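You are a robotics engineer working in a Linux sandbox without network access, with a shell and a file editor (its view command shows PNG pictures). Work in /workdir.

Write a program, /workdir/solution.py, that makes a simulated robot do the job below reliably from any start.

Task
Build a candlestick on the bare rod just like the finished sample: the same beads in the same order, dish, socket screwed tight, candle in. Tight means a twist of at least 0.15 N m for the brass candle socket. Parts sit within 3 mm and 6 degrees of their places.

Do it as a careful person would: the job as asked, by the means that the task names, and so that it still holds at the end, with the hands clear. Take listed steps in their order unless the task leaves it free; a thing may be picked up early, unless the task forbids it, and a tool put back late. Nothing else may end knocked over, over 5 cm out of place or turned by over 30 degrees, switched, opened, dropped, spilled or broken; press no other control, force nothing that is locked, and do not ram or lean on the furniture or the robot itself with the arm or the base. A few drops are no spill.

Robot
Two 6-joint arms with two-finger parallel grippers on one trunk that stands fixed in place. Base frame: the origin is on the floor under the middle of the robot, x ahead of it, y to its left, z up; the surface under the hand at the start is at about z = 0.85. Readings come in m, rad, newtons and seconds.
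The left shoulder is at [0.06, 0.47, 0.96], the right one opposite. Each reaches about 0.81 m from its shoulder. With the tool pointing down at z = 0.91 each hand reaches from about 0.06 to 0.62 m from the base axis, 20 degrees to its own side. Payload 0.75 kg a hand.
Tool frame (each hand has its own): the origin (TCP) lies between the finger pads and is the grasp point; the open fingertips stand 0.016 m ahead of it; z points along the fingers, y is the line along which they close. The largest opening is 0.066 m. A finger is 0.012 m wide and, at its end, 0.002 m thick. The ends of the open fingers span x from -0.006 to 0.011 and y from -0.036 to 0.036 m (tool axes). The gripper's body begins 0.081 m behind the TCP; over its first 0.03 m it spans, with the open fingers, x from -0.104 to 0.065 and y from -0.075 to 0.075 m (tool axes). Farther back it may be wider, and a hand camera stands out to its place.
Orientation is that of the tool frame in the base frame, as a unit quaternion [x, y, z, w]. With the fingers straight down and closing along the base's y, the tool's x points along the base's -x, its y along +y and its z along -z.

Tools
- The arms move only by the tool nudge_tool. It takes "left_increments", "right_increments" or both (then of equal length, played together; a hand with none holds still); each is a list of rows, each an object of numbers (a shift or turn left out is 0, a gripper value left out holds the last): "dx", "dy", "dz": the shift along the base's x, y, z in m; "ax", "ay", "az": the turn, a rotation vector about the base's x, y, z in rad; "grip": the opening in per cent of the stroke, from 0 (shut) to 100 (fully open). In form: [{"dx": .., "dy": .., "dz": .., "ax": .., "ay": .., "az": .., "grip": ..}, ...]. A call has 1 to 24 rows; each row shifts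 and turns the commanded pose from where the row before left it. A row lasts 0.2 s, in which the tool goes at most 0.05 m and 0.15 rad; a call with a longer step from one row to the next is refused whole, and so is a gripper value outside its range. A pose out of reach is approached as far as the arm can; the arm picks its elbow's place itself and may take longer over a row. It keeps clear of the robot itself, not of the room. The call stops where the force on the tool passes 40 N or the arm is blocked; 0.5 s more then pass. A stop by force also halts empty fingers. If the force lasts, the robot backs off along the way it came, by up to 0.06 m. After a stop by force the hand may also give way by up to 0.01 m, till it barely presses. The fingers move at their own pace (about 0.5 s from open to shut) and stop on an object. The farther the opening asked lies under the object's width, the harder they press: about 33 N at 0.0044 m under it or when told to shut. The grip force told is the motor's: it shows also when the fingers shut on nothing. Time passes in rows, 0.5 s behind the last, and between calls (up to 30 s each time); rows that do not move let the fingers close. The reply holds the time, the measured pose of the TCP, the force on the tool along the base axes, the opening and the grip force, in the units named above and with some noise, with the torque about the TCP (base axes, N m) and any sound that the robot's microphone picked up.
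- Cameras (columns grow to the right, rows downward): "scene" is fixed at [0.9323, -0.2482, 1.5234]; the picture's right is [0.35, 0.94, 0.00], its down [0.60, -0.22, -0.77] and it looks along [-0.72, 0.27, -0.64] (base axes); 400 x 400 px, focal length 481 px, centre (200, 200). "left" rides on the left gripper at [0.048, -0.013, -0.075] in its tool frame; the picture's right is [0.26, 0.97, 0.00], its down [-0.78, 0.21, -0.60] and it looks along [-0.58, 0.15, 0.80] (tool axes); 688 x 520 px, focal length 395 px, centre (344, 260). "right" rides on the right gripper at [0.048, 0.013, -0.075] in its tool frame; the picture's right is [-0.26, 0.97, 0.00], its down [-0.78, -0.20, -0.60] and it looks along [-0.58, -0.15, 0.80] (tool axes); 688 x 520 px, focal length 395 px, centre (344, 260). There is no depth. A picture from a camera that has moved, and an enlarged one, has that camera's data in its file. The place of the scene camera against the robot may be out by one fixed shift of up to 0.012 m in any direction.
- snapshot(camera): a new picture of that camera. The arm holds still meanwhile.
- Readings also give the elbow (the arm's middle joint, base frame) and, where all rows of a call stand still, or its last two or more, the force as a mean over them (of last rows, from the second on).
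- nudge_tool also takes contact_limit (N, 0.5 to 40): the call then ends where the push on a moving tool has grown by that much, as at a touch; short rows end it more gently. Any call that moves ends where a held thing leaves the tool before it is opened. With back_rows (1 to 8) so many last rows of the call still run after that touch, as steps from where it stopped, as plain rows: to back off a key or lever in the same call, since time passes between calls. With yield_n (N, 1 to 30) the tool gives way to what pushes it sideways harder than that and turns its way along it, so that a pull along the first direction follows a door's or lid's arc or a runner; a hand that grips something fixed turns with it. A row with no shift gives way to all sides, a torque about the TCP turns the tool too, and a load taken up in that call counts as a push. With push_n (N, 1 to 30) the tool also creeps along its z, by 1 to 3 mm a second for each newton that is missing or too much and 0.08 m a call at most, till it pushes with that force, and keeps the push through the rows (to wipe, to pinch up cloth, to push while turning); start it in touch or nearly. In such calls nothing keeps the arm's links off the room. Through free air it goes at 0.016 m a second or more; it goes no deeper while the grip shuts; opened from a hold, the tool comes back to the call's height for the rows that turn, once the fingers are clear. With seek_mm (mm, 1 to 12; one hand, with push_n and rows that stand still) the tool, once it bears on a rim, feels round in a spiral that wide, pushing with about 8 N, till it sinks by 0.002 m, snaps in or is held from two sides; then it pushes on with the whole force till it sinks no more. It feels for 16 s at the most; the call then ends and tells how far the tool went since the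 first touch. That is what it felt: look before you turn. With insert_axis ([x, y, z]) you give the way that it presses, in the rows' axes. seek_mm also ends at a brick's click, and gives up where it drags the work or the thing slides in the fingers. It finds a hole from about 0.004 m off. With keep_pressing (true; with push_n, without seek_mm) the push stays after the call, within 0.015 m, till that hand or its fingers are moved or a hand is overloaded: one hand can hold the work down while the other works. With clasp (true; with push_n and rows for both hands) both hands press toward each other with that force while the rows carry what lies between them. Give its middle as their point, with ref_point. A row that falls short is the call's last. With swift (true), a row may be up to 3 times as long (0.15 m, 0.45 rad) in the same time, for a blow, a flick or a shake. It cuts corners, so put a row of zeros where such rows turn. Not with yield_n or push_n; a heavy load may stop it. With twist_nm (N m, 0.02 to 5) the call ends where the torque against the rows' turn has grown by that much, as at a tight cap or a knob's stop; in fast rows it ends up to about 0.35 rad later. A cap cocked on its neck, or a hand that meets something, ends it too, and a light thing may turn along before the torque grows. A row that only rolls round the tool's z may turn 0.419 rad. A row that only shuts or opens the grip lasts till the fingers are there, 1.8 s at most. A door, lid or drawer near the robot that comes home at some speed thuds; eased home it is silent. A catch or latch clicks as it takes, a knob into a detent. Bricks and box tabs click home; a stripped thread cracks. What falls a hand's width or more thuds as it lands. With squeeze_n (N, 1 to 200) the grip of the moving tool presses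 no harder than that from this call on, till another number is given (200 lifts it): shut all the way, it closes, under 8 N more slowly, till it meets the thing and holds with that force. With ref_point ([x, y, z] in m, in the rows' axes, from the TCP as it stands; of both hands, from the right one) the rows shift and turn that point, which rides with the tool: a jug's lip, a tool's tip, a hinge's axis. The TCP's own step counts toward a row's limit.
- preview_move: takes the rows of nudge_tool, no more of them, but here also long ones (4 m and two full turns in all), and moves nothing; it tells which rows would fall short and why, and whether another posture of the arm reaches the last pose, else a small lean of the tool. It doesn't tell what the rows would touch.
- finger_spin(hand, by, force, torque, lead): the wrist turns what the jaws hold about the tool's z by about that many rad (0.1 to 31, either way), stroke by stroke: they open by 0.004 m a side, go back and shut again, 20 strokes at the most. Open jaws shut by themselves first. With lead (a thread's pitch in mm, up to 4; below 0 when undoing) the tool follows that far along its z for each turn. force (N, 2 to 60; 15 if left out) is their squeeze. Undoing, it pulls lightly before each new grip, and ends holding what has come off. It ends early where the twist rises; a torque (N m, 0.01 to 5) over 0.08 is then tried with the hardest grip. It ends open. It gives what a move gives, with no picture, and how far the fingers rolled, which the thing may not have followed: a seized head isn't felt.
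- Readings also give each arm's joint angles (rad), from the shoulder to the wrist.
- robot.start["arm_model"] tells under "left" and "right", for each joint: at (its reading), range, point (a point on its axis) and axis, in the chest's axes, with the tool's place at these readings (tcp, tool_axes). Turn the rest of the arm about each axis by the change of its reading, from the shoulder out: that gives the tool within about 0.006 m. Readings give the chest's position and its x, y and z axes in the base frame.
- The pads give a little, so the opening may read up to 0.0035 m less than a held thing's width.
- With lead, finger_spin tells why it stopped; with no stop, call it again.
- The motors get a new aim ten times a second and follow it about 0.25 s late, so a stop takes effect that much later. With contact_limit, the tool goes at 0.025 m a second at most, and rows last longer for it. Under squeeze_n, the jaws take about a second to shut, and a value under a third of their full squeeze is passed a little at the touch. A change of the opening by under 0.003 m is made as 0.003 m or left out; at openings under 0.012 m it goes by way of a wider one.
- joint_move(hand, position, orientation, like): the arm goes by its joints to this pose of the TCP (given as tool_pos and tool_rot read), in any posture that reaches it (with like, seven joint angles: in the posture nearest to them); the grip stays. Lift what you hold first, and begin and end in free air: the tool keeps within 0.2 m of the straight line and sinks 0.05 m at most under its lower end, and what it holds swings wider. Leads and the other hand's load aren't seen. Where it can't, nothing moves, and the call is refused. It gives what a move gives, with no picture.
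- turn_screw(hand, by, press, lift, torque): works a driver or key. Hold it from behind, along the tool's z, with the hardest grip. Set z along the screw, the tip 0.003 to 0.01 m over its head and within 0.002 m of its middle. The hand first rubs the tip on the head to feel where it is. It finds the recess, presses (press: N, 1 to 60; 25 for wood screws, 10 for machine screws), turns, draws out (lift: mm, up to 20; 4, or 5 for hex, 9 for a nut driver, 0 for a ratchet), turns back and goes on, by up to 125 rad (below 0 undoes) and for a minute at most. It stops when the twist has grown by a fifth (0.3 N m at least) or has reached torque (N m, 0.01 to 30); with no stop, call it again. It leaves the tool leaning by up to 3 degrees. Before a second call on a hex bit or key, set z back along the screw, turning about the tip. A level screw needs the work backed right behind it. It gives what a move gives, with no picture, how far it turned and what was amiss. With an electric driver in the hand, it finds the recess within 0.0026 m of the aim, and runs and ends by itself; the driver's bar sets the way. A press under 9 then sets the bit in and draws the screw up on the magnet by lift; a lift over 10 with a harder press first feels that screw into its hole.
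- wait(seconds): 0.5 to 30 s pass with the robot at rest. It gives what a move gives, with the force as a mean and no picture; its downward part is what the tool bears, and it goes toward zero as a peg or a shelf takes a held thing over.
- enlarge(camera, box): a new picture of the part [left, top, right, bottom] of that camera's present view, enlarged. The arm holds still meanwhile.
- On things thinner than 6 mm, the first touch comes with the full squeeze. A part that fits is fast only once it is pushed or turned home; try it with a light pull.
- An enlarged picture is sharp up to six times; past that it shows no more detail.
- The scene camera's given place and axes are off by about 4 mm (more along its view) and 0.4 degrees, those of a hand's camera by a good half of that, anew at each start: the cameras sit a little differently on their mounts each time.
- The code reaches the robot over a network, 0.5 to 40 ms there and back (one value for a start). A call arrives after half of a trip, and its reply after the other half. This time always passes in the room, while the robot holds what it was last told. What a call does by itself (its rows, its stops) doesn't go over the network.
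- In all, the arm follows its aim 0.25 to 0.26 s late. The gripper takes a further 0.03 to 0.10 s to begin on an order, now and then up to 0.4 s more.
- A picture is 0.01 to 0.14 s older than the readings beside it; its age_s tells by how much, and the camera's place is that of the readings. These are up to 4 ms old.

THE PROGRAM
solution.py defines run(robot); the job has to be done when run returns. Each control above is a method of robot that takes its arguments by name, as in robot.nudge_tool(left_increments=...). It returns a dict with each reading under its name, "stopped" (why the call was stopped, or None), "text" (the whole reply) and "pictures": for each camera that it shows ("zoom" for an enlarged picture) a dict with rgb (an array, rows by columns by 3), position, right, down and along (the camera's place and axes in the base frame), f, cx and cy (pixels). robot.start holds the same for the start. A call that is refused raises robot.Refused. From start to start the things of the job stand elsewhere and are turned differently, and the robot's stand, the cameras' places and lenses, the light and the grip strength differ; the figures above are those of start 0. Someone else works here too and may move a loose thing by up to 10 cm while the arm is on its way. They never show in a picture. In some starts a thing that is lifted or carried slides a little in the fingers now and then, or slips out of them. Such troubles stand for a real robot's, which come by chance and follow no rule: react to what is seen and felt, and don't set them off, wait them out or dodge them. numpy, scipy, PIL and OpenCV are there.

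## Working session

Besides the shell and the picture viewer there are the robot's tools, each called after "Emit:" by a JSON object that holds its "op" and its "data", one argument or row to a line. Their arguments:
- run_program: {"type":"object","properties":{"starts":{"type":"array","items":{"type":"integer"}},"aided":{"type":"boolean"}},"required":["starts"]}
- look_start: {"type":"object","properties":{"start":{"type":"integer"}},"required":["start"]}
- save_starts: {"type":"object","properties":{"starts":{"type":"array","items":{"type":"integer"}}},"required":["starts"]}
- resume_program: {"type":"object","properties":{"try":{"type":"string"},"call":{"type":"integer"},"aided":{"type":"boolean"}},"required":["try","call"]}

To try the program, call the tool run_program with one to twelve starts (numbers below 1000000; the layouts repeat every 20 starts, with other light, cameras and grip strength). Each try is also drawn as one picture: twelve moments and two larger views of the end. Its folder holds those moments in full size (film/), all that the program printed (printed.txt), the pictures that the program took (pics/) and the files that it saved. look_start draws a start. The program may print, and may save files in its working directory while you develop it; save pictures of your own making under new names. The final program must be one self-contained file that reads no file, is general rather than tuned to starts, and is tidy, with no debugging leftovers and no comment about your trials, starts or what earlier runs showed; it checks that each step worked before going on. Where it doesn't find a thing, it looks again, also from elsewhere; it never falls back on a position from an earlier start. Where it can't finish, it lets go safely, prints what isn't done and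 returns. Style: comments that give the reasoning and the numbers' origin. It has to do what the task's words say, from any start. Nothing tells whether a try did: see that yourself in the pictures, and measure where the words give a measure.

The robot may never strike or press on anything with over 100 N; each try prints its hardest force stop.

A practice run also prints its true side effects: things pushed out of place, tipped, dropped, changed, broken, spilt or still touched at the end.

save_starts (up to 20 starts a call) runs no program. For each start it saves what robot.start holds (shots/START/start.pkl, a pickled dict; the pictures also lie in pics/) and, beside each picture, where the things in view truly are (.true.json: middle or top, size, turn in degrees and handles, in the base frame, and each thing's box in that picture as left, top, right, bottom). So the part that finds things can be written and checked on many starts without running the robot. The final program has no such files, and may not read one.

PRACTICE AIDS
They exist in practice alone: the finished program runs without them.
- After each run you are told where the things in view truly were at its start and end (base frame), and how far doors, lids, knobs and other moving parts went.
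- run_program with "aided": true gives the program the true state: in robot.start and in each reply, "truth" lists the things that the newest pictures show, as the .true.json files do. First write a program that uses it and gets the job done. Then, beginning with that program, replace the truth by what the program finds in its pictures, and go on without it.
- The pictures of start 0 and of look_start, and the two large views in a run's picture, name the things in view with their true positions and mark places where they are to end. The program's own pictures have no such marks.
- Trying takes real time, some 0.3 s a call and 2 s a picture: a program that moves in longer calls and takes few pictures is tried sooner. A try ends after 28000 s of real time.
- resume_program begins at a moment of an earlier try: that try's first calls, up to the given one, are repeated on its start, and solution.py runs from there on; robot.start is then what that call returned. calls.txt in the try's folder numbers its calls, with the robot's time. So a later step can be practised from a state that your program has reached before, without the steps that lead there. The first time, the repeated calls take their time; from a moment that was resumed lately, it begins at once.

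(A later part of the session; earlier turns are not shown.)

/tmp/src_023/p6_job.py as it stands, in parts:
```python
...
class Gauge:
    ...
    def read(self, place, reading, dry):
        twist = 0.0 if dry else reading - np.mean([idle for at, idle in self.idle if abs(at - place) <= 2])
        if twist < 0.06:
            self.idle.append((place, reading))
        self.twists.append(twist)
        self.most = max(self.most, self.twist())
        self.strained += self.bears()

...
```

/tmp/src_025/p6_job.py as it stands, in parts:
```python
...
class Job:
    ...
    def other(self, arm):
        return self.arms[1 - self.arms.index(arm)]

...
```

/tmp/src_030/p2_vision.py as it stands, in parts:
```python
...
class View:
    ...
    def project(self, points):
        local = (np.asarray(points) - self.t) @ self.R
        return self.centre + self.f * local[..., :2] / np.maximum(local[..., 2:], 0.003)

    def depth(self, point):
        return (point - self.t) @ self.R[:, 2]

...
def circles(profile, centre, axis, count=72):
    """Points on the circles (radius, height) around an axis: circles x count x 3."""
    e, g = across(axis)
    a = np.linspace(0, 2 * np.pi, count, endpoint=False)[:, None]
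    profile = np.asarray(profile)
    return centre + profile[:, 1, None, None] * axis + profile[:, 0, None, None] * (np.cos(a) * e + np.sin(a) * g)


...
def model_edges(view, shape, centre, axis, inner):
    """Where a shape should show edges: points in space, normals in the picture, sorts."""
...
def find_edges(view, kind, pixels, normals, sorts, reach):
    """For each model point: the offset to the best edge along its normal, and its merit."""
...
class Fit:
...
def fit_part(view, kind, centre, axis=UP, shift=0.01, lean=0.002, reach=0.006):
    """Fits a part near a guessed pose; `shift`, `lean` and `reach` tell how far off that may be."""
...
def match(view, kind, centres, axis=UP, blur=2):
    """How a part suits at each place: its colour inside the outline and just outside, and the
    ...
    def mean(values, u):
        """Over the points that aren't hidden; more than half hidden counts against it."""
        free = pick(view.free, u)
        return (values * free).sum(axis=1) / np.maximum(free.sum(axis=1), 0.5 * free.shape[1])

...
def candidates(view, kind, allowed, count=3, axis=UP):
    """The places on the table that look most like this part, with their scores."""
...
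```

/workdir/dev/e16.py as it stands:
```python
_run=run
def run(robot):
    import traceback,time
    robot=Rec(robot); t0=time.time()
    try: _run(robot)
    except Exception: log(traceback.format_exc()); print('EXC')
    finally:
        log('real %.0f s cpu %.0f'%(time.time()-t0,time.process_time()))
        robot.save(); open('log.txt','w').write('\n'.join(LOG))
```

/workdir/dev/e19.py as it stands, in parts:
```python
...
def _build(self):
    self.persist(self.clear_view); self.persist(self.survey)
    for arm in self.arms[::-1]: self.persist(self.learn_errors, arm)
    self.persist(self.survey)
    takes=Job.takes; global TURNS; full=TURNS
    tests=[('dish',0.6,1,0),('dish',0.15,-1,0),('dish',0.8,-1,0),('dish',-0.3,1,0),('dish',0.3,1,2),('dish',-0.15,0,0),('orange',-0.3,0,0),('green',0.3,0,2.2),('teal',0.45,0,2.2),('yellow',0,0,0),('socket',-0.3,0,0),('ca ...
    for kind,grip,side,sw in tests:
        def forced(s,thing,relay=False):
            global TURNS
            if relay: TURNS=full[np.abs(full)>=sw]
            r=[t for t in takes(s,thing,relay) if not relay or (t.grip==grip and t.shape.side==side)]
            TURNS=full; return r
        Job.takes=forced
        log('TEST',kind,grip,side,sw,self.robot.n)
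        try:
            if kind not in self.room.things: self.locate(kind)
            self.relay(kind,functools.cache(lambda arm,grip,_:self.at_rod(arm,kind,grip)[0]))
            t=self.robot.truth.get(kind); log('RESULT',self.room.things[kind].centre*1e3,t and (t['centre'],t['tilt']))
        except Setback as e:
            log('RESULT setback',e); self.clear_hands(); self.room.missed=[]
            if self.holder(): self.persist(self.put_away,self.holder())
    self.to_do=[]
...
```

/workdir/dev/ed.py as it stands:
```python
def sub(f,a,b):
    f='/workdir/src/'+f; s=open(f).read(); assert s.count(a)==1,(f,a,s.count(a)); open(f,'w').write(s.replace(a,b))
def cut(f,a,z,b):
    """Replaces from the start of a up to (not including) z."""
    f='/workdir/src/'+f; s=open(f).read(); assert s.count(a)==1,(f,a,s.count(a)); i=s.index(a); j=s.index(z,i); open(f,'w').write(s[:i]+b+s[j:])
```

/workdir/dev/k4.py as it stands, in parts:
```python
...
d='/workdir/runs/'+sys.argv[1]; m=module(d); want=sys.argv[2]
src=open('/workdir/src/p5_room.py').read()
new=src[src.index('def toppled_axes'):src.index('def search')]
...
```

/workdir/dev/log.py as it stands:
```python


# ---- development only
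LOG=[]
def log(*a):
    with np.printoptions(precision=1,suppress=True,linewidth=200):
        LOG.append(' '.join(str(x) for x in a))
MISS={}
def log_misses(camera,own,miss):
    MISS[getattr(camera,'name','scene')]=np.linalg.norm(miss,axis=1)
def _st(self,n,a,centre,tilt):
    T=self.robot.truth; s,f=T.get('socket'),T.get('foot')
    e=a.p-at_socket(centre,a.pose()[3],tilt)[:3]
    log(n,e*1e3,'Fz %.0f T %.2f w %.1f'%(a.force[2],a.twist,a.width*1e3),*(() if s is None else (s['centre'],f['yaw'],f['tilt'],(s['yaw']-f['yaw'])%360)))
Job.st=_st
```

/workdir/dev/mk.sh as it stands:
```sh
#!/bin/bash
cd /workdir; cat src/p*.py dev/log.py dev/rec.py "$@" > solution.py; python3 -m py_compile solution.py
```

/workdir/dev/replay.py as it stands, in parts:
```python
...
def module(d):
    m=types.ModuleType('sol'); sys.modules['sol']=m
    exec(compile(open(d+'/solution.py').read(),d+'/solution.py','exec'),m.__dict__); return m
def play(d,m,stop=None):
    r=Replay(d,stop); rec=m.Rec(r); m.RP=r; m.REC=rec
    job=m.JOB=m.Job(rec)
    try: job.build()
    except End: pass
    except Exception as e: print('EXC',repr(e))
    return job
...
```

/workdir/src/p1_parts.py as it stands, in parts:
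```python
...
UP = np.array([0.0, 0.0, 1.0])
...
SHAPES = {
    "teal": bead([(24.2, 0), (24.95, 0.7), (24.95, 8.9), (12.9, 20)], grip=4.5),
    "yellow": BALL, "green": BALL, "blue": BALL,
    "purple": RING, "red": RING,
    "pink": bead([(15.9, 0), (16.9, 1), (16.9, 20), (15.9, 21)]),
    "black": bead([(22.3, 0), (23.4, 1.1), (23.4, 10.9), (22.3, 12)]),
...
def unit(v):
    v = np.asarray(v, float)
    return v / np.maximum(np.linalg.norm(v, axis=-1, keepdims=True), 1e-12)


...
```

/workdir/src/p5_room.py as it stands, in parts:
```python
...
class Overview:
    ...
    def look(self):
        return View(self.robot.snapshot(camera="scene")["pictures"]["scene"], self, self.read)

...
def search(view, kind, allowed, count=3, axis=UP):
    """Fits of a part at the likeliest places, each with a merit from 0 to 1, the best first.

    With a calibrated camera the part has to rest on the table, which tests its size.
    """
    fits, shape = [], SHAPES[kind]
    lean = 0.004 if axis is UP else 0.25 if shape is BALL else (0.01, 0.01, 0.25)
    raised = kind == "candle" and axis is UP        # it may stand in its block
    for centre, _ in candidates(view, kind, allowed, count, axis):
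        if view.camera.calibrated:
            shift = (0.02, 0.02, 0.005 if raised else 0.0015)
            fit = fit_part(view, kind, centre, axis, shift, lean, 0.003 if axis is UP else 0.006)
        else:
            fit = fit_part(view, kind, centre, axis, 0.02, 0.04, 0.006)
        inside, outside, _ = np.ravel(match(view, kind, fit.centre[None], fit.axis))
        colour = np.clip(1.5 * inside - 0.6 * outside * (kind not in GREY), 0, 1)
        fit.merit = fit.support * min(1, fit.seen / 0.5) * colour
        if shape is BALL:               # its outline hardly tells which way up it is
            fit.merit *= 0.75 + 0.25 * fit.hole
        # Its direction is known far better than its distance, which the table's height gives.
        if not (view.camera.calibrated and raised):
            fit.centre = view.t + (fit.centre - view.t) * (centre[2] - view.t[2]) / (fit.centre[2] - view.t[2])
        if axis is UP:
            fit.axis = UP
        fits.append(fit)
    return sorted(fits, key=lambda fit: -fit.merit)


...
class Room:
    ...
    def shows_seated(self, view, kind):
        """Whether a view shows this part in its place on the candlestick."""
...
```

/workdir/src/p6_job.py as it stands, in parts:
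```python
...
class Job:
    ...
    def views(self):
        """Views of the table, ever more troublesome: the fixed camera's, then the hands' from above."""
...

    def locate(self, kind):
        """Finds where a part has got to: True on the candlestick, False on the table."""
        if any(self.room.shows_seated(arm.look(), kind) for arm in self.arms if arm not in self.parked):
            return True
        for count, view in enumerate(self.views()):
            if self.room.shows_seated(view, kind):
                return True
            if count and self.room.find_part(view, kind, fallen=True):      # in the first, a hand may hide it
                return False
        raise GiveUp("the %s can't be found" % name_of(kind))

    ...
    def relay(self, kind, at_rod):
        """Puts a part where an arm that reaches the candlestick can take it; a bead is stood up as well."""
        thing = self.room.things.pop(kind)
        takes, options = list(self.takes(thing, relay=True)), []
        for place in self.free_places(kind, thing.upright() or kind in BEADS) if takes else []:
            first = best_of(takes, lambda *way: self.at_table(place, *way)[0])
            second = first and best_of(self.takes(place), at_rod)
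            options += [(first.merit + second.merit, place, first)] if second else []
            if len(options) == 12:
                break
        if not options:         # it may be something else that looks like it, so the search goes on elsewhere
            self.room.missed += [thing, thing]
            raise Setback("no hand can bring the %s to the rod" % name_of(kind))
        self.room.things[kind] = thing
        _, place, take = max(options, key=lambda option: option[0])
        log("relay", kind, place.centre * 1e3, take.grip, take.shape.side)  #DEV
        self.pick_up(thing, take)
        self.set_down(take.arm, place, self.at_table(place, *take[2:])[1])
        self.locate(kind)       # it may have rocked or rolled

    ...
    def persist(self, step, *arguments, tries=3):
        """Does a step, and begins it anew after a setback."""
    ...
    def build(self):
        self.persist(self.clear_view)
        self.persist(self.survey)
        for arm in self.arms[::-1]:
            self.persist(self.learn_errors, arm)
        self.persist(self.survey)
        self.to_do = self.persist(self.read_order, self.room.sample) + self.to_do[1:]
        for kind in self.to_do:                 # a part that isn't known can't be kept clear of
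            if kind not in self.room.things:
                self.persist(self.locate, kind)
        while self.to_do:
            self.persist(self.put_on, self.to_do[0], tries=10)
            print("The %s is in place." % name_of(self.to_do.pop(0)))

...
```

View /workdir/dev/m.png

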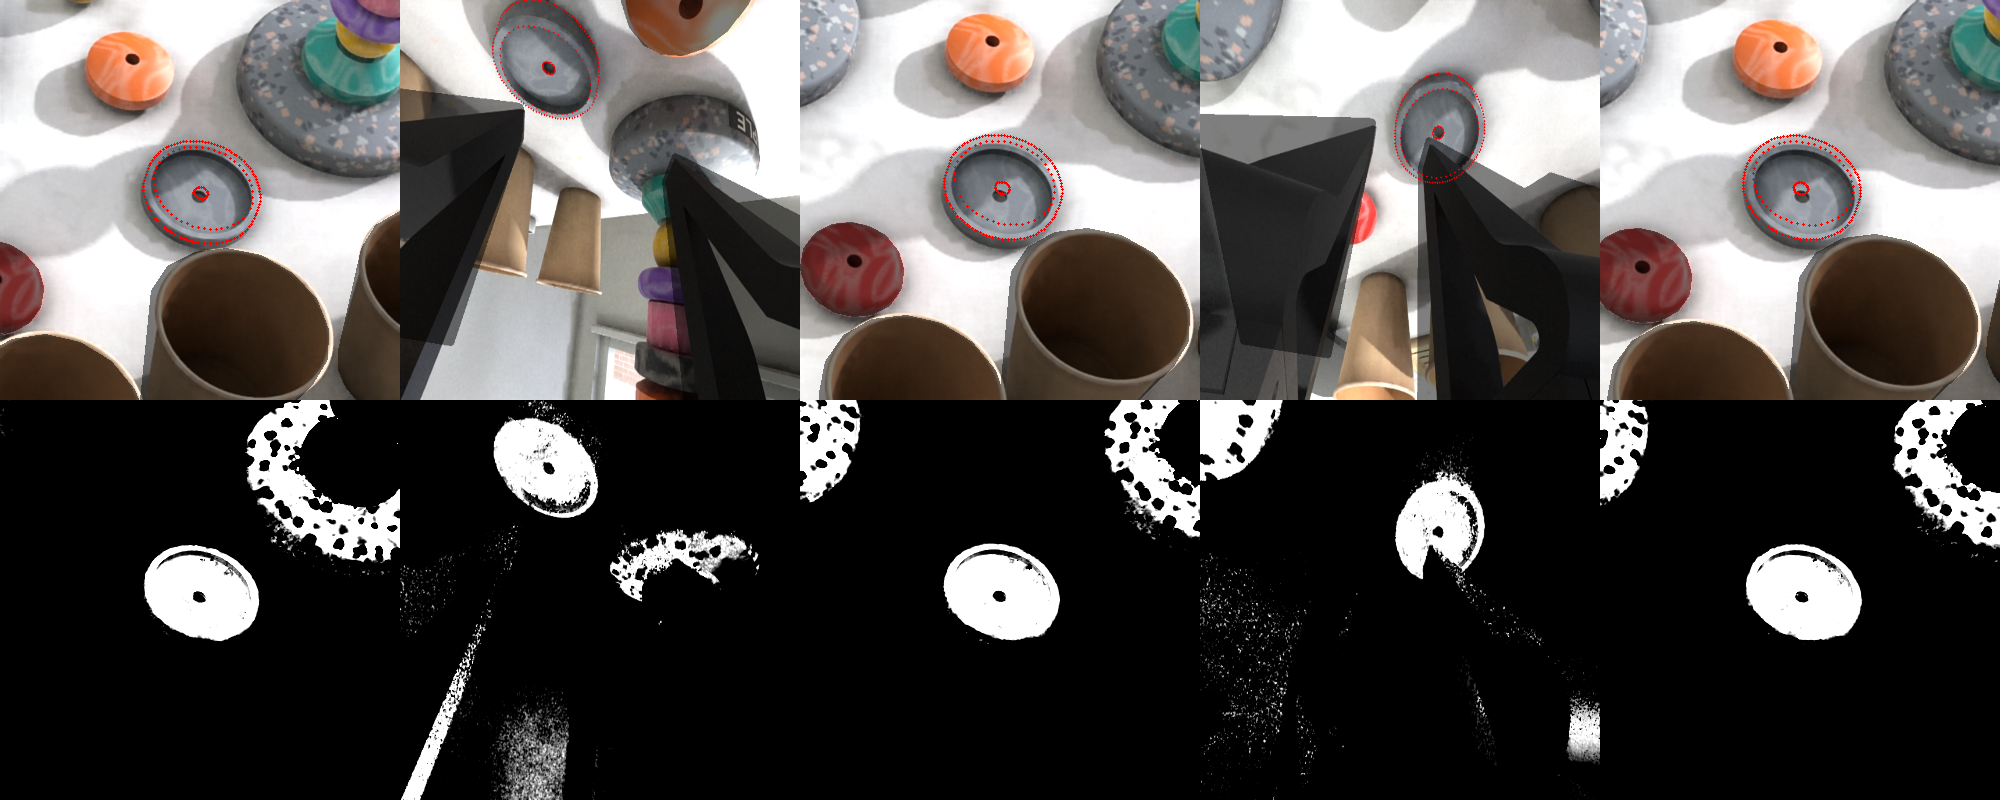

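```bash
cd /workdir && cat > dev/k11.py <<'E'
exec(open('/workdir/dev/replay.py').read().split("if __name__")[0])
d='/workdir/runs/'+sys.argv[1]; m=module(d)
se=m.search
def f(view,kind,allowed,count=3,axis=m.UP):
    r=se(view,kind,allowed,count,axis)
    if view.camera.calibrated and axis is m.UP and r and r[0].merit>.25 and r[0].support<.85:
        out=[]
        c=m.candidates(view,kind,allowed,count,axis)[0][0]
        for reach in (.003,.0045,.006,.009):
            fit=m.fit_part(view,kind,c,axis,(.02,.02,.005 if kind=='candle' else .0015),.004,reach); out.append('%.2f %s'%(fit.support,(fit.centre-c)*1e3))
        print(m.RP.file[-14:],kind,'seen %.2f'%r[0].seen,' | '.join(out))
    return r
m.search=f
job=play(d,m)
E
OMP_NUM_THREADS=1 timeout 500 python3 dev/k11.py 035_start49 2>&1 | tail -40
```

```text
s/071_zoom.png foot seen 0.97 0.48 [-0.1  0.4  0. ] | 0.45 [0.7 2.6 0. ] | 0.53 [ 0.7  3.2 -0. ] | 0.54 [ 0.5  3.2 -0. ]
s/072_zoom.png foot seen 0.61 0.42 [ 0.8 -2.4  0. ] | 0.39 [ 0.3 -2.9 -0. ] | 0.45 [ 0.9 -2.   0. ] | 0.36 [-1.2  0.2 -0. ]
s/082_left.png dish seen 0.92 0.65 [ 1.3  2.9 -0.7] | 0.65 [ 1.3  2.9 -0.7] | 0.65 [ 1.3  2.9 -0.7] | 0.17 [ 4.1  4.2 -0.3]
s/109_zoom.png dish seen 1.00 0.61 [ 0.3  0.1 -0. ] | 0.61 [ 0.3  0.1 -0. ] | 0.61 [ 0.3  0.1 -0. ] | 0.61 [ 0.3  0.1 -0. ]
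s/142_zoom.png dish seen 1.00 0.35 [ 0.2  2.6 -0. ] | 0.61 [ 0.8  4.4 -0. ] | 0.61 [ 0.8  4.4 -0. ] | 0.61 [ 0.8  4.4 -0. ]
EXC KeyError('dish')
```

```bash
cd /workdir && cat > dev/k12.py <<'E'
exec(open('/workdir/dev/replay.py').read().split("if __name__")[0])
d='/workdir/runs/035_start49'; m=module(d)
se=m.search; ims=[]; S=[]
def f(view,kind,allowed,count=3,axis=m.UP):
    r=se(view,kind,allowed,count,axis)
    if kind=='dish' and r and r[0].centre[0]>.3 and 'zoom' in m.RP.file:
        fit=r[0]
        X,N,so=m.model_edges(view,m.SHAPES[kind],fit.centre,fit.axis,True)
        U=view.project(X); c=U.mean(0).round().astype(int)
        im=(np.clip(view.rgb,0,1)*255).astype(np.uint8)[c[1]-75:c[1]+75,c[0]-75:c[0]+75]; im=cv2.resize(im,None,fx=4,fy=4,interpolation=cv2.INTER_CUBIC)
        off,mer,cl=m.find_edges(view,kind,U,N,so,9)
        for u,n,o,w in zip(U,N,off,mer):
            cv2.circle(im,tuple(((u-c+75.5)*4).round().astype(int)),1,(255,0,0),-1)
            cv2.circle(im,tuple(((u+o*n-c+75.5)*4).round().astype(int)),int(1+3*w),(0,200,0),-1)
        ims.append(im); print(view.f,view.depth(fit.centre),view.t,fit.centre*1e3)
        S.append((view,fit))
    return r
m.search=f
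job=play(d,m)
cv2.imwrite('/workdir/dev/m.png',np.hstack(ims[-3:])[...,::-1])
E
OMP_NUM_THREADS=1 timeout 500 python3 dev/k12.py 2>&1 | tail -40
```

```text
2049.1 1.0242587956193532 [ 0.9 -0.2  1.7] [430.6 212.1 854.1]
2049.1 1.010592642547068 [ 0.9 -0.2  1.7] [426.  173.9 854.1]
2049.1 1.0125407019458452 [ 0.9 -0.2  1.7] [424.9 180.3 854.1]
EXC KeyError('dish')
```

View /workdir/dev/m.png

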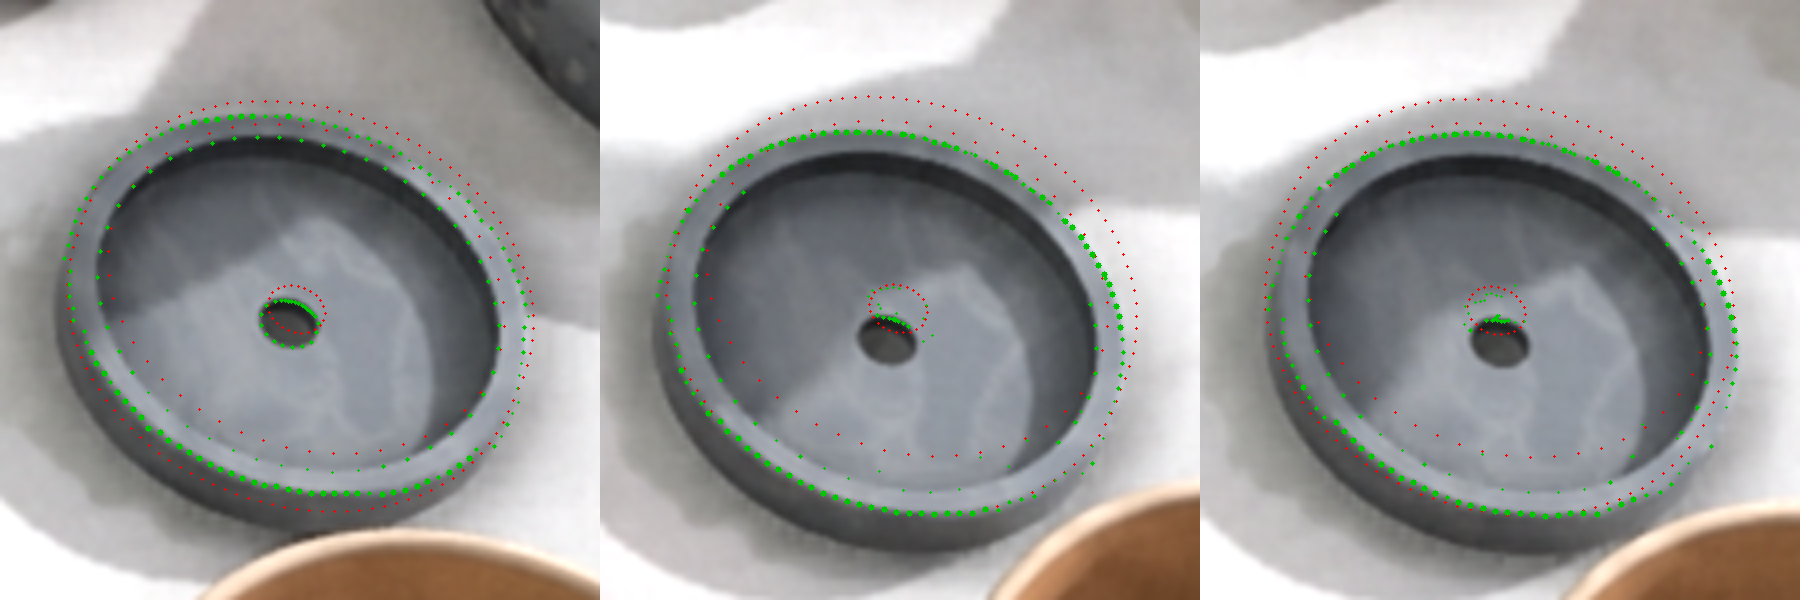

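```bash
cd /workdir && cat > dev/k11.py <<'E'
exec(open('/workdir/dev/replay.py').read().split("if __name__")[0])
d='/workdir/runs/'+sys.argv[1]; m=module(d)
se=m.search
def f(view,kind,allowed,count=3,axis=m.UP):
    r=se(view,kind,allowed,count,axis)
    if view.camera.calibrated and axis is m.UP and r and r[0].merit>.25 and r[0].support<.85:
        out=[]
        c=m.candidates(view,kind,allowed,count,axis)[0][0]; w=m.unit((view.t-c)*[1,1,0])
        for o in (0,.005,-.005):
            fit=m.fit_part(view,kind,c+o*w,axis,(.02,.02,.005 if kind=='candle' else .0015),.004,.003); out.append('%.2f %s %s'%(fit.support,(fit.centre-c)*1e3,(np.ravel(m.match(view,kind,fit.centre[None],fit.axis))*100).round()))
        print(m.RP.file[-14:],kind,'seen %.2f'%r[0].seen,' | '.join(out))
    return r
m.search=f
job=play(d,m)
E
OMP_NUM_THREADS=1 timeout 250 python3 dev/k11.py 035_start49 2>&1 | tail -40; OMP_NUM_THREADS=1 timeout 300 python3 dev/k11.py 034_start20010 2>&1 | tail -40
```

```text
s/071_zoom.png foot seen 0.97 0.48 [-0.1  0.4  0. ] [52. 63. 39.] | 0.40 [ 0.9 -3.3 -0. ] [56. 69. 20.] | 0.49 [ 0.4  3.3 -0. ] [44. 66. 26.]
s/072_zoom.png foot seen 0.61 0.42 [ 0.8 -2.4  0. ] [45. 55. 40.] | 0.36 [ 1.  -5.4  0. ] [40. 52. 26.] | 0.35 [ 0.6  6.  -0. ] [50. 65. 16.]
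s/082_left.png dish seen 0.92 0.65 [ 1.3  2.9 -0.7] [78.  0. 44.] | 0.68 [ 1.2  2.8 -0.6] [78.  0. 45.] | 0.65 [ 1.4  2.9 -0.7] [78.  0. 44.]
s/109_zoom.png dish seen 1.00 0.61 [ 0.3  0.1 -0. ] [99.  0. 44.] | 0.98 [ 4.2 -3.7 -0.1] [91.  0. 63.] | 0.61 [ 0.2  0.1 -0. ] [99.  0. 44.]
s/142_zoom.png dish seen 1.00 0.35 [ 0.2  2.6 -0. ] [99.  0. 39.] | 0.45 [ 3.6 -2.9  0. ] [84.  0. 45.] | 0.61 [ 0.8  4.4 -0. ] [99.  0. 43.]
EXC KeyError('dish')
The teal bead is in place.
The yellow bead is in place.
The purple bead is in place.
s/220_left.png orange seen 0.36 0.35 [ 2.6 -8.   0.1] [69.  0. 25.] | 0.49 [ 1.3 -6.1  0.1] [50.  0. 25.] | 0.38 [ 3.1 -8.6  0. ] [74.  0. 27.]
The pink bead is in place.
The black bead is in place.
s/289_left.png dish seen 0.76 0.85 [3.7 0.8 0. ] [76.  0. 80.] | 0.85 [3.6 0.8 0.1] [76.  0. 81.] | 0.85 [3.8 0.8 0. ] [76.  0. 80.]
The orange bead is in place.
/318_right.png dish seen 0.97 0.79 [-1.9 -8.9 -0.5] [52.  6. 74.] | 0.97 [  0.8 -11.   -0.3] [47.  8. 86.] | 0.86 [-4.8 -5.2 -0.5] [45.  6. 64.]
The green bead is in place.
The dish is in place.
The socket is in place.
The candle is in place.
```

```bash
cd /workdir && python3 - <<'E'
exec(open('dev/ed.py').read())
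cut('p5_room.py','''    for centre, _ in candidates(view, kind, allowed, count, axis):
        if view.camera.calibrated:''','''        inside, outside, _ = np.ravel(match(view, kind, fit.centre[None], fit.axis))
        colour''','''    if view.camera.calibrated:
        doubts = (0.02, 0.02, 0.005 if raised else 0.0015), lean, 0.003 if axis is UP else 0.006
    else:
        doubts = 0.02, 0.04, 0.006
    for centre, _ in candidates(view, kind, allowed, count, axis):
        fit = fit_part(view, kind, centre, axis, *doubts)
        if axis is UP and 0.3 < fit.support < 0.85:     # its outline may have caught on a rim beside the true one
            others = [fit_part(view, kind, start, axis, *doubts) for start in circles([(0.005, 0)], fit.centre, UP, 6)[0]]
            fit = max([fit] + [other for other in others if other.support > 0.85], key=lambda fit: fit.support)
''')
sub('p6_job.py','''    def locate(self, kind):
        """Finds where a part has got to: True on the candlestick, False on the table."""
        if any(self.room.shows_seated(arm.look(), kind) for arm in self.arms if arm not in self.parked):
            return True
        for count, view in enumerate(self.views()):
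            if self.room.shows_seated(view, kind):
                return True
''','''    def locate(self, kind, loose=False):
        """Finds where a part has got to: True on the candlestick (unless it is known to be `loose`), else False."""
        if not loose and any(self.room.shows_seated(arm.look(), kind) for arm in self.arms if arm not in self.parked):
            return True
        for count, view in enumerate(self.views()):
            if not loose and self.room.shows_seated(view, kind):
                return True
''')
sub('p6_job.py','self.locate(kind)       # it may have rocked or rolled','self.locate(kind, loose=True)       # it may have rocked or rolled')
sub('p6_job.py','self.persist(self.locate, kind)','self.persist(self.locate, kind, True)')
E
sed -i 's/self.locate(kind)$/self.locate(kind,True)/' dev/e19.py; grep -n "locate" dev/e19.py; sed -n 75,105p src/p5_room.py; awk 'length>120' src/*.py | grep -v "#DEV"
```

```text
17:            if kind not in self.room.things: self.locate(kind,True)
def near(centre, radius):
    return lambda centres: np.linalg.norm(centres[..., :2] - centre[:2], axis=-1) < radius


def toppled_axes(shape):
    """Ways in which a part may lie after a fall, 30 degrees apart. Flat parts drop on a face."""
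    leans = [np.pi / 2] if shape.height > shape.radius else []
    leans += [1.1, 0.65] if shape is BALL else [0.9] if shape is SHAPES["socket"] else []     # 0.9: on its cone
    return [np.r_[np.sin(lean) * np.cos(a), np.sin(lean) * np.sin(a), np.cos(lean)]
            for lean in leans for a in np.arange(12) * np.pi / 6]


def search(view, kind, allowed, count=3, axis=UP):
    """Fits of a part at the likeliest places, each with a merit from 0 to 1, the best first.

    With a calibrated camera the part has to rest on the table, which tests its size.
    """
    fits, shape = [], SHAPES[kind]
    lean = 0.004 if axis is UP else 0.25 if shape is BALL else (0.01, 0.01, 0.25)
    raised = kind == "candle" and axis is UP        # it may stand in its block
    if view.camera.calibrated:
        doubts = (0.02, 0.02, 0.005 if raised else 0.0015), lean, 0.003 if axis is UP else 0.006
    else:
        doubts = 0.02, 0.04, 0.006
    for centre, _ in candidates(view, kind, allowed, count, axis):
        fit = fit_part(view, kind, centre, axis, *doubts)
        if axis is UP and 0.3 < fit.support < 0.85:     # its outline may have caught on a rim beside the true one
            others = [fit_part(view, kind, start, axis, *doubts) for start in circles([(0.005, 0)], fit.centre, UP, 6)[0]]
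            fit = max([fit] + [other for other in others if other.support > 0.85], key=lambda fit: fit.support)
        inside, outside, _ = np.ravel(match(view, kind, fit.centre[None], fit.axis))
        colour = np.clip(1.5 * inside - 0.6 * outside * (kind not in GREY), 0, 1)
            others = [fit_part(view, kind, start, axis, *doubts) for start in circles([(0.005, 0)], fit.centre, UP, 6)[0]]
```

```bash
cd /workdir && python3 - <<'E'
exec(open('dev/ed.py').read())
sub('p5_room.py','''            others = [fit_part(view, kind, start, axis, *doubts) for start in circles([(0.005, 0)], fit.centre, UP, 6)[0]]
''','''            around = circles([(0.005, 0)], fit.centre, UP, 6)[0]
            others = [fit_part(view, kind, centre, axis, *doubts) for centre in around]
''')
E
dev/mk.sh dev/e19.py dev/e16.py
```

```text
(no output)
```

Emit:
{"op": "run_program", "data": {
  "starts": [49,56,18],
  "aided": true
}}

```text
start 49: the program ran to its end; ended at 443 s after 332 calls; force stops 0; side effects: none; picture: runs/036_start49/film.png
truly, at the start (base frame, m): candlestick foot middle [0.303, 0.098, 0.939], turned 9.0 degrees; teal cone bead middle [0.36, -0.174, 0.86], turned -18.0 degrees; yellow ball bead middle [0.298, 0.207, 0.863], turned -8.0 degrees; purple ring bead middle [0.421, -0.015, 0.857], turned -65.0 degrees; pink drum bead middle [0.29, 0.326, 0.861], turned 28.0 degrees; black disc bead middle [0.278, -0.003, 0.856], turned -86.0 degrees; orange spindle bead middle [0.361, 0.201, 0.86], turned -97.0 degrees; green ball bead middle [0.278, -0.139, 0.863], turned -131.0 degrees; grey drip dish middle [0.438, 0.2, 0.855], turned -93.0 degrees; cream candle middle [0.277, -0.277, 0.89], turned 55.0 degrees; brass candle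 socket middle [0.334, -0.105, 0.865], turned -121.0 degrees; steel plate middle [0.583, -0.453, 0.864], turned -90.0 degrees; finished sample candlestick middle [0.405, 0.301, 0.98], turned -86.0 degrees; steel plate middle [0.583, -0.452, 0.86], turned -90.0 degrees; clean paper cup middle [0.54, 0.335, 0.892], turned -95.0 degrees; scale tare button middle [0.544, -0.185, 0.869], slid to -0.0 (shut 0.0, open 0.002)
truly, at the end (base frame, m): candlestick foot middle [0.303, 0.098, 0.939], turned 9.0 degrees; teal cone bead middle [0.304, -0.177, 0.86], turned 169.0 degrees; yellow ball bead middle [0.306, 0.224, 0.863], turned -5.0 degrees; purple ring bead middle [0.421, -0.015, 0.857], turned -65.0 degrees; pink drum bead middle [0.29, 0.326, 0.861], turned 28.0 degrees; black disc bead middle [0.278, -0.003, 0.856], turned -86.0 degrees; orange spindle bead middle [0.361, 0.201, 0.86], turned -97.0 degrees; green ball bead middle [0.383, 0.047, 0.863], turned 149.0 degrees; grey drip dish middle [0.434, 0.174, 0.855], turned -119.0 degrees; cream candle middle [0.306, -0.078, 0.89], turned 71.0 degrees; brass candle socket middle [0.352, -0.102, 0.865], turned -122.0 degrees; finished sample candlestick middle [0.405, 0.301, 0.98], turned -86.0 degrees; clean paper cup middle [0.54, 0.335, 0.892], turned -95.0 degrees; candle block middle [0.438, -0.12, 0.862], turned -90.0 degrees; clean paper cup middle [0.55, 0.24, 0.892], turned -40.0 degrees
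truly, parts that move: scale tare button slides from 0 (shut) to 2 (open) mm: -0 at the start, -0 to -0 on the way, -0 at the end

start 56: the program ran to its end; ended at 296 s after 235 calls; force stops 0; side effects: none; picture: runs/036_start56/film.png
truly, at the start (base frame, m): candlestick foot middle [0.375, -0.027, 0.939], turned -97.0 degrees; teal cone bead middle [0.43, -0.305, 0.86], turned 54.0 degrees; yellow ball bead middle [0.309, 0.089, 0.863], turned -88.0 degrees; purple ring bead middle [0.496, -0.099, 0.857], turned -5.0 degrees; pink drum bead middle [0.31, 0.205, 0.861], turned 89.0 degrees; black disc bead middle [0.331, -0.137, 0.856], turned 73.0 degrees; orange spindle bead middle [0.404, 0.083, 0.86], turned -84.0 degrees; green ball bead middle [0.332, -0.318, 0.863], turned -110.0 degrees; grey drip dish middle [0.479, 0.054, 0.855], turned -97.0 degrees; cream candle middle [0.456, -0.405, 0.89], turned -156.0 degrees; brass candle socket middle [0.353, -0.232, 0.865], turned -45.0 degrees; finished sample candlestick middle [0.409, 0.192, 0.98], turned -97.0 degrees; blue ball bead middle [0.406, -0.13, 0.863], turned -90.0 degrees; candle block middle [0.488, -0.22, 0.862], turned -90.0 degrees; red ring bead middle [0.502, -0.02, 0.857], turned -90.0 degrees; clean paper cup middle [0.59, 0.235, 0.892], turned -95.0 degrees
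truly, at the end (base frame, m): candlestick foot middle [0.375, -0.027, 0.939], turned -97.0 degrees; teal cone bead middle [0.422, -0.274, 0.86], turned 156.0 degrees; yellow ball bead middle [0.323, 0.102, 0.863], turned -86.0 degrees; purple ring bead middle [0.496, -0.099, 0.857], turned -5.0 degrees; pink drum bead middle [0.31, 0.205, 0.861], turned 89.0 degrees; black disc bead middle [0.331, -0.137, 0.856], turned 73.0 degrees; orange spindle bead middle [0.447, 0.077, 0.863], turned -107.0 degrees; green ball bead middle [0.347, -0.297, 0.863], turned 126.0 degrees; grey drip dish middle [0.48, 0.049, 0.855], turned -99.0 degrees; cream candle middle [0.448, -0.349, 0.89], turned -147.0 degrees; brass candle socket middle [0.396, -0.199, 0.865], turned -46.0 degrees; finished sample candlestick middle [0.409, 0.192, 0.98], turned -97.0 degrees; blue ball bead middle [0.406, -0.13, 0.863], turned -90.0 degrees; candle block middle [0.488, -0.22, 0.862], turned -90.0 degrees
truly, parts that move: scale tare button slides from 0 (shut) to 2 (open) mm: -0 at the start, -0 to -0 on the way, -0 at the end

start 18: the program ran to its end; ended at 373 s after 269 calls; force stops 0; side effects: none; picture: runs/036_start18/film.png
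truly, at the start (base frame, m): candlestick foot middle [0.395, -0.02, 0.939], turned -90.0 degrees; teal cone bead middle [0.353, -0.244, 0.86], turned 18.0 degrees; yellow ball bead middle [0.31, -0.012, 0.863], turned -113.0 degrees; purple ring bead middle [0.48, -0.126, 0.857], turned 170.0 degrees; pink drum bead middle [0.314, 0.169, 0.861], turned 22.0 degrees; black disc bead middle [0.346, -0.118, 0.856], turned -105.0 degrees; orange spindle bead middle [0.379, 0.092, 0.86], turned 43.0 degrees; green ball bead middle [0.459, -0.299, 0.863], turned -41.0 degrees; grey drip dish middle [0.482, 0.108, 0.855], turned -94.0 degrees; cream candle middle [0.387, -0.317, 0.89], turned 171.0 degrees; brass candle socket middle [0.42, -0.212, 0.865], turned 38.0 degrees; blue ball bead middle [0.406, -0.13, 0.863], turned -90.0 degrees; finished sample candlestick middle [0.444, 0.211, 0.98], turned -82.0 degrees; red ring bead middle [0.502, -0.02, 0.857], turned -90.0 degrees; candle block middle [0.488, -0.22, 0.862], turned -90.0 degrees; clean paper cup middle [0.6, -0.05, 0.892], turned -80.0 degrees
truly, at the end (base frame, m): candlestick foot middle [0.395, -0.02, 0.939], turned -90.0 degrees; teal cone bead middle [0.353, -0.244, 0.86], turned 18.0 degrees; yellow ball bead middle [0.426, 0.098, 0.863], turned -129.0 degrees; purple ring bead middle [0.48, -0.126, 0.857], turned 170.0 degrees; pink drum bead middle [0.314, 0.169, 0.861], turned 22.0 degrees; black disc bead middle [0.346, -0.118, 0.856], turned -105.0 degrees; orange spindle bead middle [0.351, 0.099, 0.86], turned -4.0 degrees; green ball bead middle [0.464, -0.301, 0.863], turned -35.0 degrees; grey drip dish middle [0.477, 0.107, 0.855], turned -121.0 degrees; cream candle middle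 [0.449, -0.279, 0.89], turned 172.0 degrees; brass candle socket middle [0.398, -0.203, 0.865], turned 51.0 degrees; finished sample candlestick middle [0.444, 0.211, 0.98], turned -82.0 degrees; candle block middle [0.488, -0.22, 0.862], turned -90.0 degrees; blue ball bead middle [0.406, -0.13, 0.863], turned -90.0 degrees
truly, parts that move: scale tare button slides from 0 (shut) to 2 (open) mm: -0 at the start, -0 to -0 on the way, -0 at the end
```

```bash
cd /workdir && for s in 49 56 18; do echo "== $s"; grep -E "TEST|RESULT|relay|SETBACK|width|no way|Error|find " runs/036_start$s/log.txt | sed -n '/TEST/,$p' | cut -c1-130 | tr '\n' ';' | sed 's/;TEST/\nTEST/g' | cut -c1-520; echo; cat runs/036_start$s/printed.txt; done
```

```text
== 49
TEST dish 0.6 1 0 65;relay dish [425.  175.  854.1] 0.6 1;   width 2.6 of 3.5 [0.8 0.4 0.2];  find dish [430.8 169.5 854.1] [  0.   0. 100.] merit 1.00;RESULT [430.8 169.5 854.1] ([0.438, 0.167, 0.855], 0)
TEST dish 0.15 -1 0 87;relay dish [425.  175.  854.1] 0.15 -1;   width 3.2 of 3.5 [-1.3 -0.2  0.6];  find dish [427.7 180.8 854.1] [  0.   0. 100.] merit 0.99;RESULT [427.7 180.8 854.1] ([0.435, 0.179, 0.855], 0)
TEST dish 0.8 -1 0 110;RESULT setback no hand can bring the dish to the rod
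TEST dish -0.3 1 0 110;  find dish [427.7 180.8 854.1] [  0.   0. 100.] merit 0.98;relay dish [425.  175.  854.1] -0.3 1;   width 2.9 of 3.5 [0.4 0.4 1.2];  find dish [420.2 184.  854.1] [  0.   0. 100.] merit 1.00;RESULT [420.2 184.  854.1] ([0.428, 0.182, 0.855], 0)
TEST dish 0.3 1 2 140;relay dish [425.  175.  854.1] 0.3 1;   width 3.2 of 3.5 [-0.8 -1.   0.5];  find dish [434.2 177.9 854.1] [  0.   0. 100.] merit 0.99;RESULT [434.2 177.9 854.1] ([0.442, 0.175, 0.855], 0)
TEST dish -0.15 0 0 163;relay dish [425.  175.  854.1] -0.15 0;   width 55.4 of 55.7 [ 0.9  0.6 -0.9];  find dish [425.7 176.6 854.1] [  0.   0. 100.] merit 1.00;RESULT [425.7 176.6 854.1] ([0.434, 0.174, 0.855], 0)
TEST orange -0.3 0 0 189;RESULT setback no hand can bring the orange bead to the rod
TEST green 0.3 0 2.2 189;relay green [375.  50. 863.] 0.3 0;   width 29.6 of 31.0 [-0.3  1.  -0.1];  find green [375.9  48.9 863. ] [  0.   0. 100.] merit 1.00;RESULT [375.9  48.9 863. ] ([0.383, 0.047, 0.863], 0)
TEST teal 0.45 0 2.2 217;relay teal [ 300. -175.  860.] 0.45 0;   width 49.3 of 49.9 [ 0.  -0.8 -0.8];  find teal [ 298.5 -175.5  860. ] [  0.   0. 100.] merit 0.97;RESULT [ 298.5 -175.5  860. ] ([0.304, -0.177, 0.86], 0)
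TEST yellow 0 0 0 244;relay yellow [300. 225. 863.] 0 0;   width 29.6 of 31.0 [-1.7 -0.5 -1.6];  find yellow [298.5 226.1 863. ] [  0.   0. 100.] merit 1.00;RESULT [298.5 226.1 863. ] ([0.306, 0.224, 0.863], 0)
TEST socket -0.3 0 0 268;relay socket [ 350. -100.  865.] -0.3 0;   width 27.0 of 27.5 [0.1 0.8 0.4];  find socket [346.6 -99.9 865. ] [  0.   0. 100.] merit 1.00;RESULT [346.6 -99.9 865. ] ([0.352, -0.102, 0.865], 0)
TEST candle 0 0 0 303;relay candle [300. -75. 890.] 0 0;   width 20.0 of 20.9 [ 0.8 -0.3 -0.2];  find candle [602.5 410.6 890.2] [  0.   0. 100.] merit 0.13;  find candle [583.  407.5 860.4] [100.    0.4  -0. ] merit 0.49;  find candle [578.7 420.1 860.4] [92.8 37.3 -0. ] merit 0.29;  find candle [550.6 391.2 860.4] [52.7 85.  -0. ] merit 0.17;  find candle [577.2 440.3 860.4] [ -0.8 100.   -0. ] merit 0.11;  find candle [599.8 436.3 860.4] [-51.2  85.9  -0. ] merit 0.08;  find candle [599.1 409.7 860.5] [-97.3  23

== 56
TEST dish 0.6 1 0 63;RESULT setback no hand can bring the dish to the rod
TEST dish 0.15 -1 0 65;  find dish [481.5  53.2 854.1] [  0.   0. 100.] merit 0.93;RESULT setback no hand can bring the dish to the rod
TEST dish 0.8 -1 0 69;  find dish [481.5  53.2 854.1] [  0.   0. 100.] merit 0.92;RESULT setback no hand can bring the dish to the rod
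TEST dish -0.3 1 0 72;  find dish [481.5  53.2 854.1] [  0.   0. 100.] merit 0.94;RESULT setback no hand can bring the dish to the rod
TEST dish 0.3 1 2 75;  find dish [481.5  53.2 854.1] [  0.   0. 100.] merit 0.92;RESULT setback no hand can bring the dish to the rod
TEST dish -0.15 0 0 78;  find dish [481.5  53.2 854.1] [  0.   0. 100.] merit 0.92;RESULT setback no hand can bring the dish to the rod
TEST orange -0.3 0 0 81;relay orange [450.  75. 860.] -0.3 0;   width 42.7 of 44.0 [-0.2 -0.7  0.4];  find orange [451.5  76.9 860. ] [  0.   0. 100.] merit 0.44;RESULT [451.5  76.9 860. ] ([0.447, 0.077, 0.863], 16)
TEST green 0.3 0 2.2 109;relay green [ 350. -300.  863.] 0.3 0;   width 29.8 of 31.0 [-0.8  0.7 -0.4];  find green [ 348.2 -299.7  863. ] [  0.   0. 100.] merit 1.00;RESULT [ 348.2 -299.7  863. ] ([0.347, -0.297, 0.863], 0)
TEST teal 0.45 0 2.2 132;relay teal [ 425. -275.  860.] 0.45 0;   width 49.2 of 49.9 [ 0.2 -1.8 -1.9];  find teal [ 423.5 -275.8  860. ] [  0.   0. 100.] merit 0.97;RESULT [ 423.5 -275.8  860. ] ([0.422, -0.274, 0.86], 0)
TEST yellow 0 0 0 154;relay yellow [325. 100. 863.] 0 0;   width 29.5 of 31.0 [-0.4 -0.9 -0.7];  find yellow [324.5 101.3 863. ] [  0.   0. 100.] merit 1.00;RESULT [324.5 101.3 863. ] ([0.323, 0.102, 0.863], 0)
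TEST socket -0.3 0 0 184;relay socket [ 400. -200.  865.] -0.3 0;   width 26.9 of 27.5 [-0.7  0.2 -0.5];  find socket [ 396.6 -201.1  865. ] [  0.   0. 100.] merit 0.96;RESULT [ 396.6 -201.1  865. ] ([0.396, -0.199, 0.865], 0)
TEST candle 0 0 0 210;relay candle [ 450. -350.  890.] 0 0;   width 19.9 of 20.9 [ 0.1 -0.3  0. ];  find candle [ 447.5 -350.5  891.2] [  0.   0. 100.] merit 0.99;RESULT [ 447.5 -350.5  891.2] ([0.448, -0.349, 0.89], 0);

== 18
TEST dish 0.6 1 0 61;relay dish [475.  100.  854.1] 0.6 1;RESULT setback it isn't where it was
TEST dish 0.15 -1 0 67;relay dish [475.  100.  854.1] 0.15 -1;   width 2.7 of 3.5 [ 1.5  1.1 -0.3];  find dish [475.8  99.8 854.1] [  0.   0. 100.] merit 0.94;RESULT [475.8  99.8 854.1] ([0.477, 0.097, 0.855], 0)
TEST dish 0.8 -1 0 94;RESULT setback no hand can bring the dish to the rod
TEST dish -0.3 1 0 94;  find dish [475.8  99.8 854.1] [  0.   0. 100.] merit 0.93;relay dish [475.  100.  854.1] -0.3 1;   width 3.1 of 3.5 [0.4 0.1 0.7];  find dish [473.  109.1 854.1] [  0.   0. 100.] merit 0.85;RESULT [473.  109.1 854.1] ([0.474, 0.106, 0.855], 0)
TEST dish 0.3 1 2 122;RESULT setback no hand can bring the dish to the rod
TEST dish -0.15 0 0 122;  find dish [473.  109.1 854.1] [  0.   0. 100.] merit 0.83;relay dish [475.  100.  854.1] -0.15 0;   width 55.1 of 55.7 [-0.5  0.7 -1.6];RESULT setback stopped in row 5 (left hand): the held thing left the tool; the commanded pose is now the measured one
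TEST orange -0.3 0 0 140;relay orange [350. 100. 860.] -0.3 0;   width 42.8 of 44.0 [-0.4 -0.5 -0. ];  find orange [349.7 101.  860. ] [  0.   0. 100.] merit 1.00;RESULT [349.7 101.  860. ] ([0.351, 0.099, 0.86], 0)
TEST green 0.3 0 2.2 168;relay green [ 375. -175.  863.] 0.3 0;   width 29.9 of 31.0 [-0.7  0.7 -2.7];RESULT setback stopped in row 5 (right hand): the held thing left the tool; the commanded pose is now the measured one
TEST teal 0.45 0 2.2 182;RESULT setback no hand can bring the teal bead to the rod
TEST yellow 0 0 0 184;relay yellow [425. 100. 863.] 0 0;   width 29.6 of 31.0 [-0.8  0.5 -2.2];  find yellow [424.6 100.2 863. ] [  0.   0. 100.] merit 0.99;RESULT [424.6 100.2 863. ] ([0.426, 0.098, 0.863], 0)
TEST socket -0.3 0 0 216;relay socket [ 400. -200.  865.] -0.3 0;   width 26.9 of 27.5 [1.5 0.1 1.3];  find socket [ 397.8 -200.9  865. ] [  0.   0. 100.] merit 0.99;RESULT [ 397.8 -200.9  865. ] ([0.398, -0.203, 0.865], 0)
TEST candle 0 0 0 242;relay candle [ 450. -275.  890.] 0 0;   width 19.7 of 20.9 [-0.7 -0.3  0.5];  find candle [ 450.  -276.6  890.6] [  0.   0. 100.] merit 0.93;RESULT [ 450.  -276.6  890.6] ([0.449, -0.279, 0.89], 0);
```

```bash
cd /workdir && sed -n '/TEST candle/,$p' runs/036_start49/log.txt | grep -v "find candle.*merit 0.[0-3]" | cut -c1-150; dev/mk.sh dev/e16.py
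```

```text
TEST candle 0 0 0 303
relay candle [300. -75. 890.] 0 0
pick candle right yaw 0.75 tilt 0.00 [ 271.6 -275.7  890.7] (array([ 0.4,  0.1, -0.9]), np.float64(1.0)) 1 miss 0.55
   width 20.0 of 20.9 [ 0.8 -0.3 -0.2]
   load sup 0.90 [-0.4 -0.4  0.2] lean 0.012
  find candle [583.  407.5 860.4] [100.    0.4  -0. ] merit 0.49
  find candle [574.2 407.5 860.4] [-100.    -0.5    0. ] merit 0.52
  find candle [300.  -76.4 890.3] [  0.   0. 100.] merit 0.97
RESULT [300.  -76.4 890.3] ([0.306, -0.078, 0.89], 0)
real 396 s cpu 18
```

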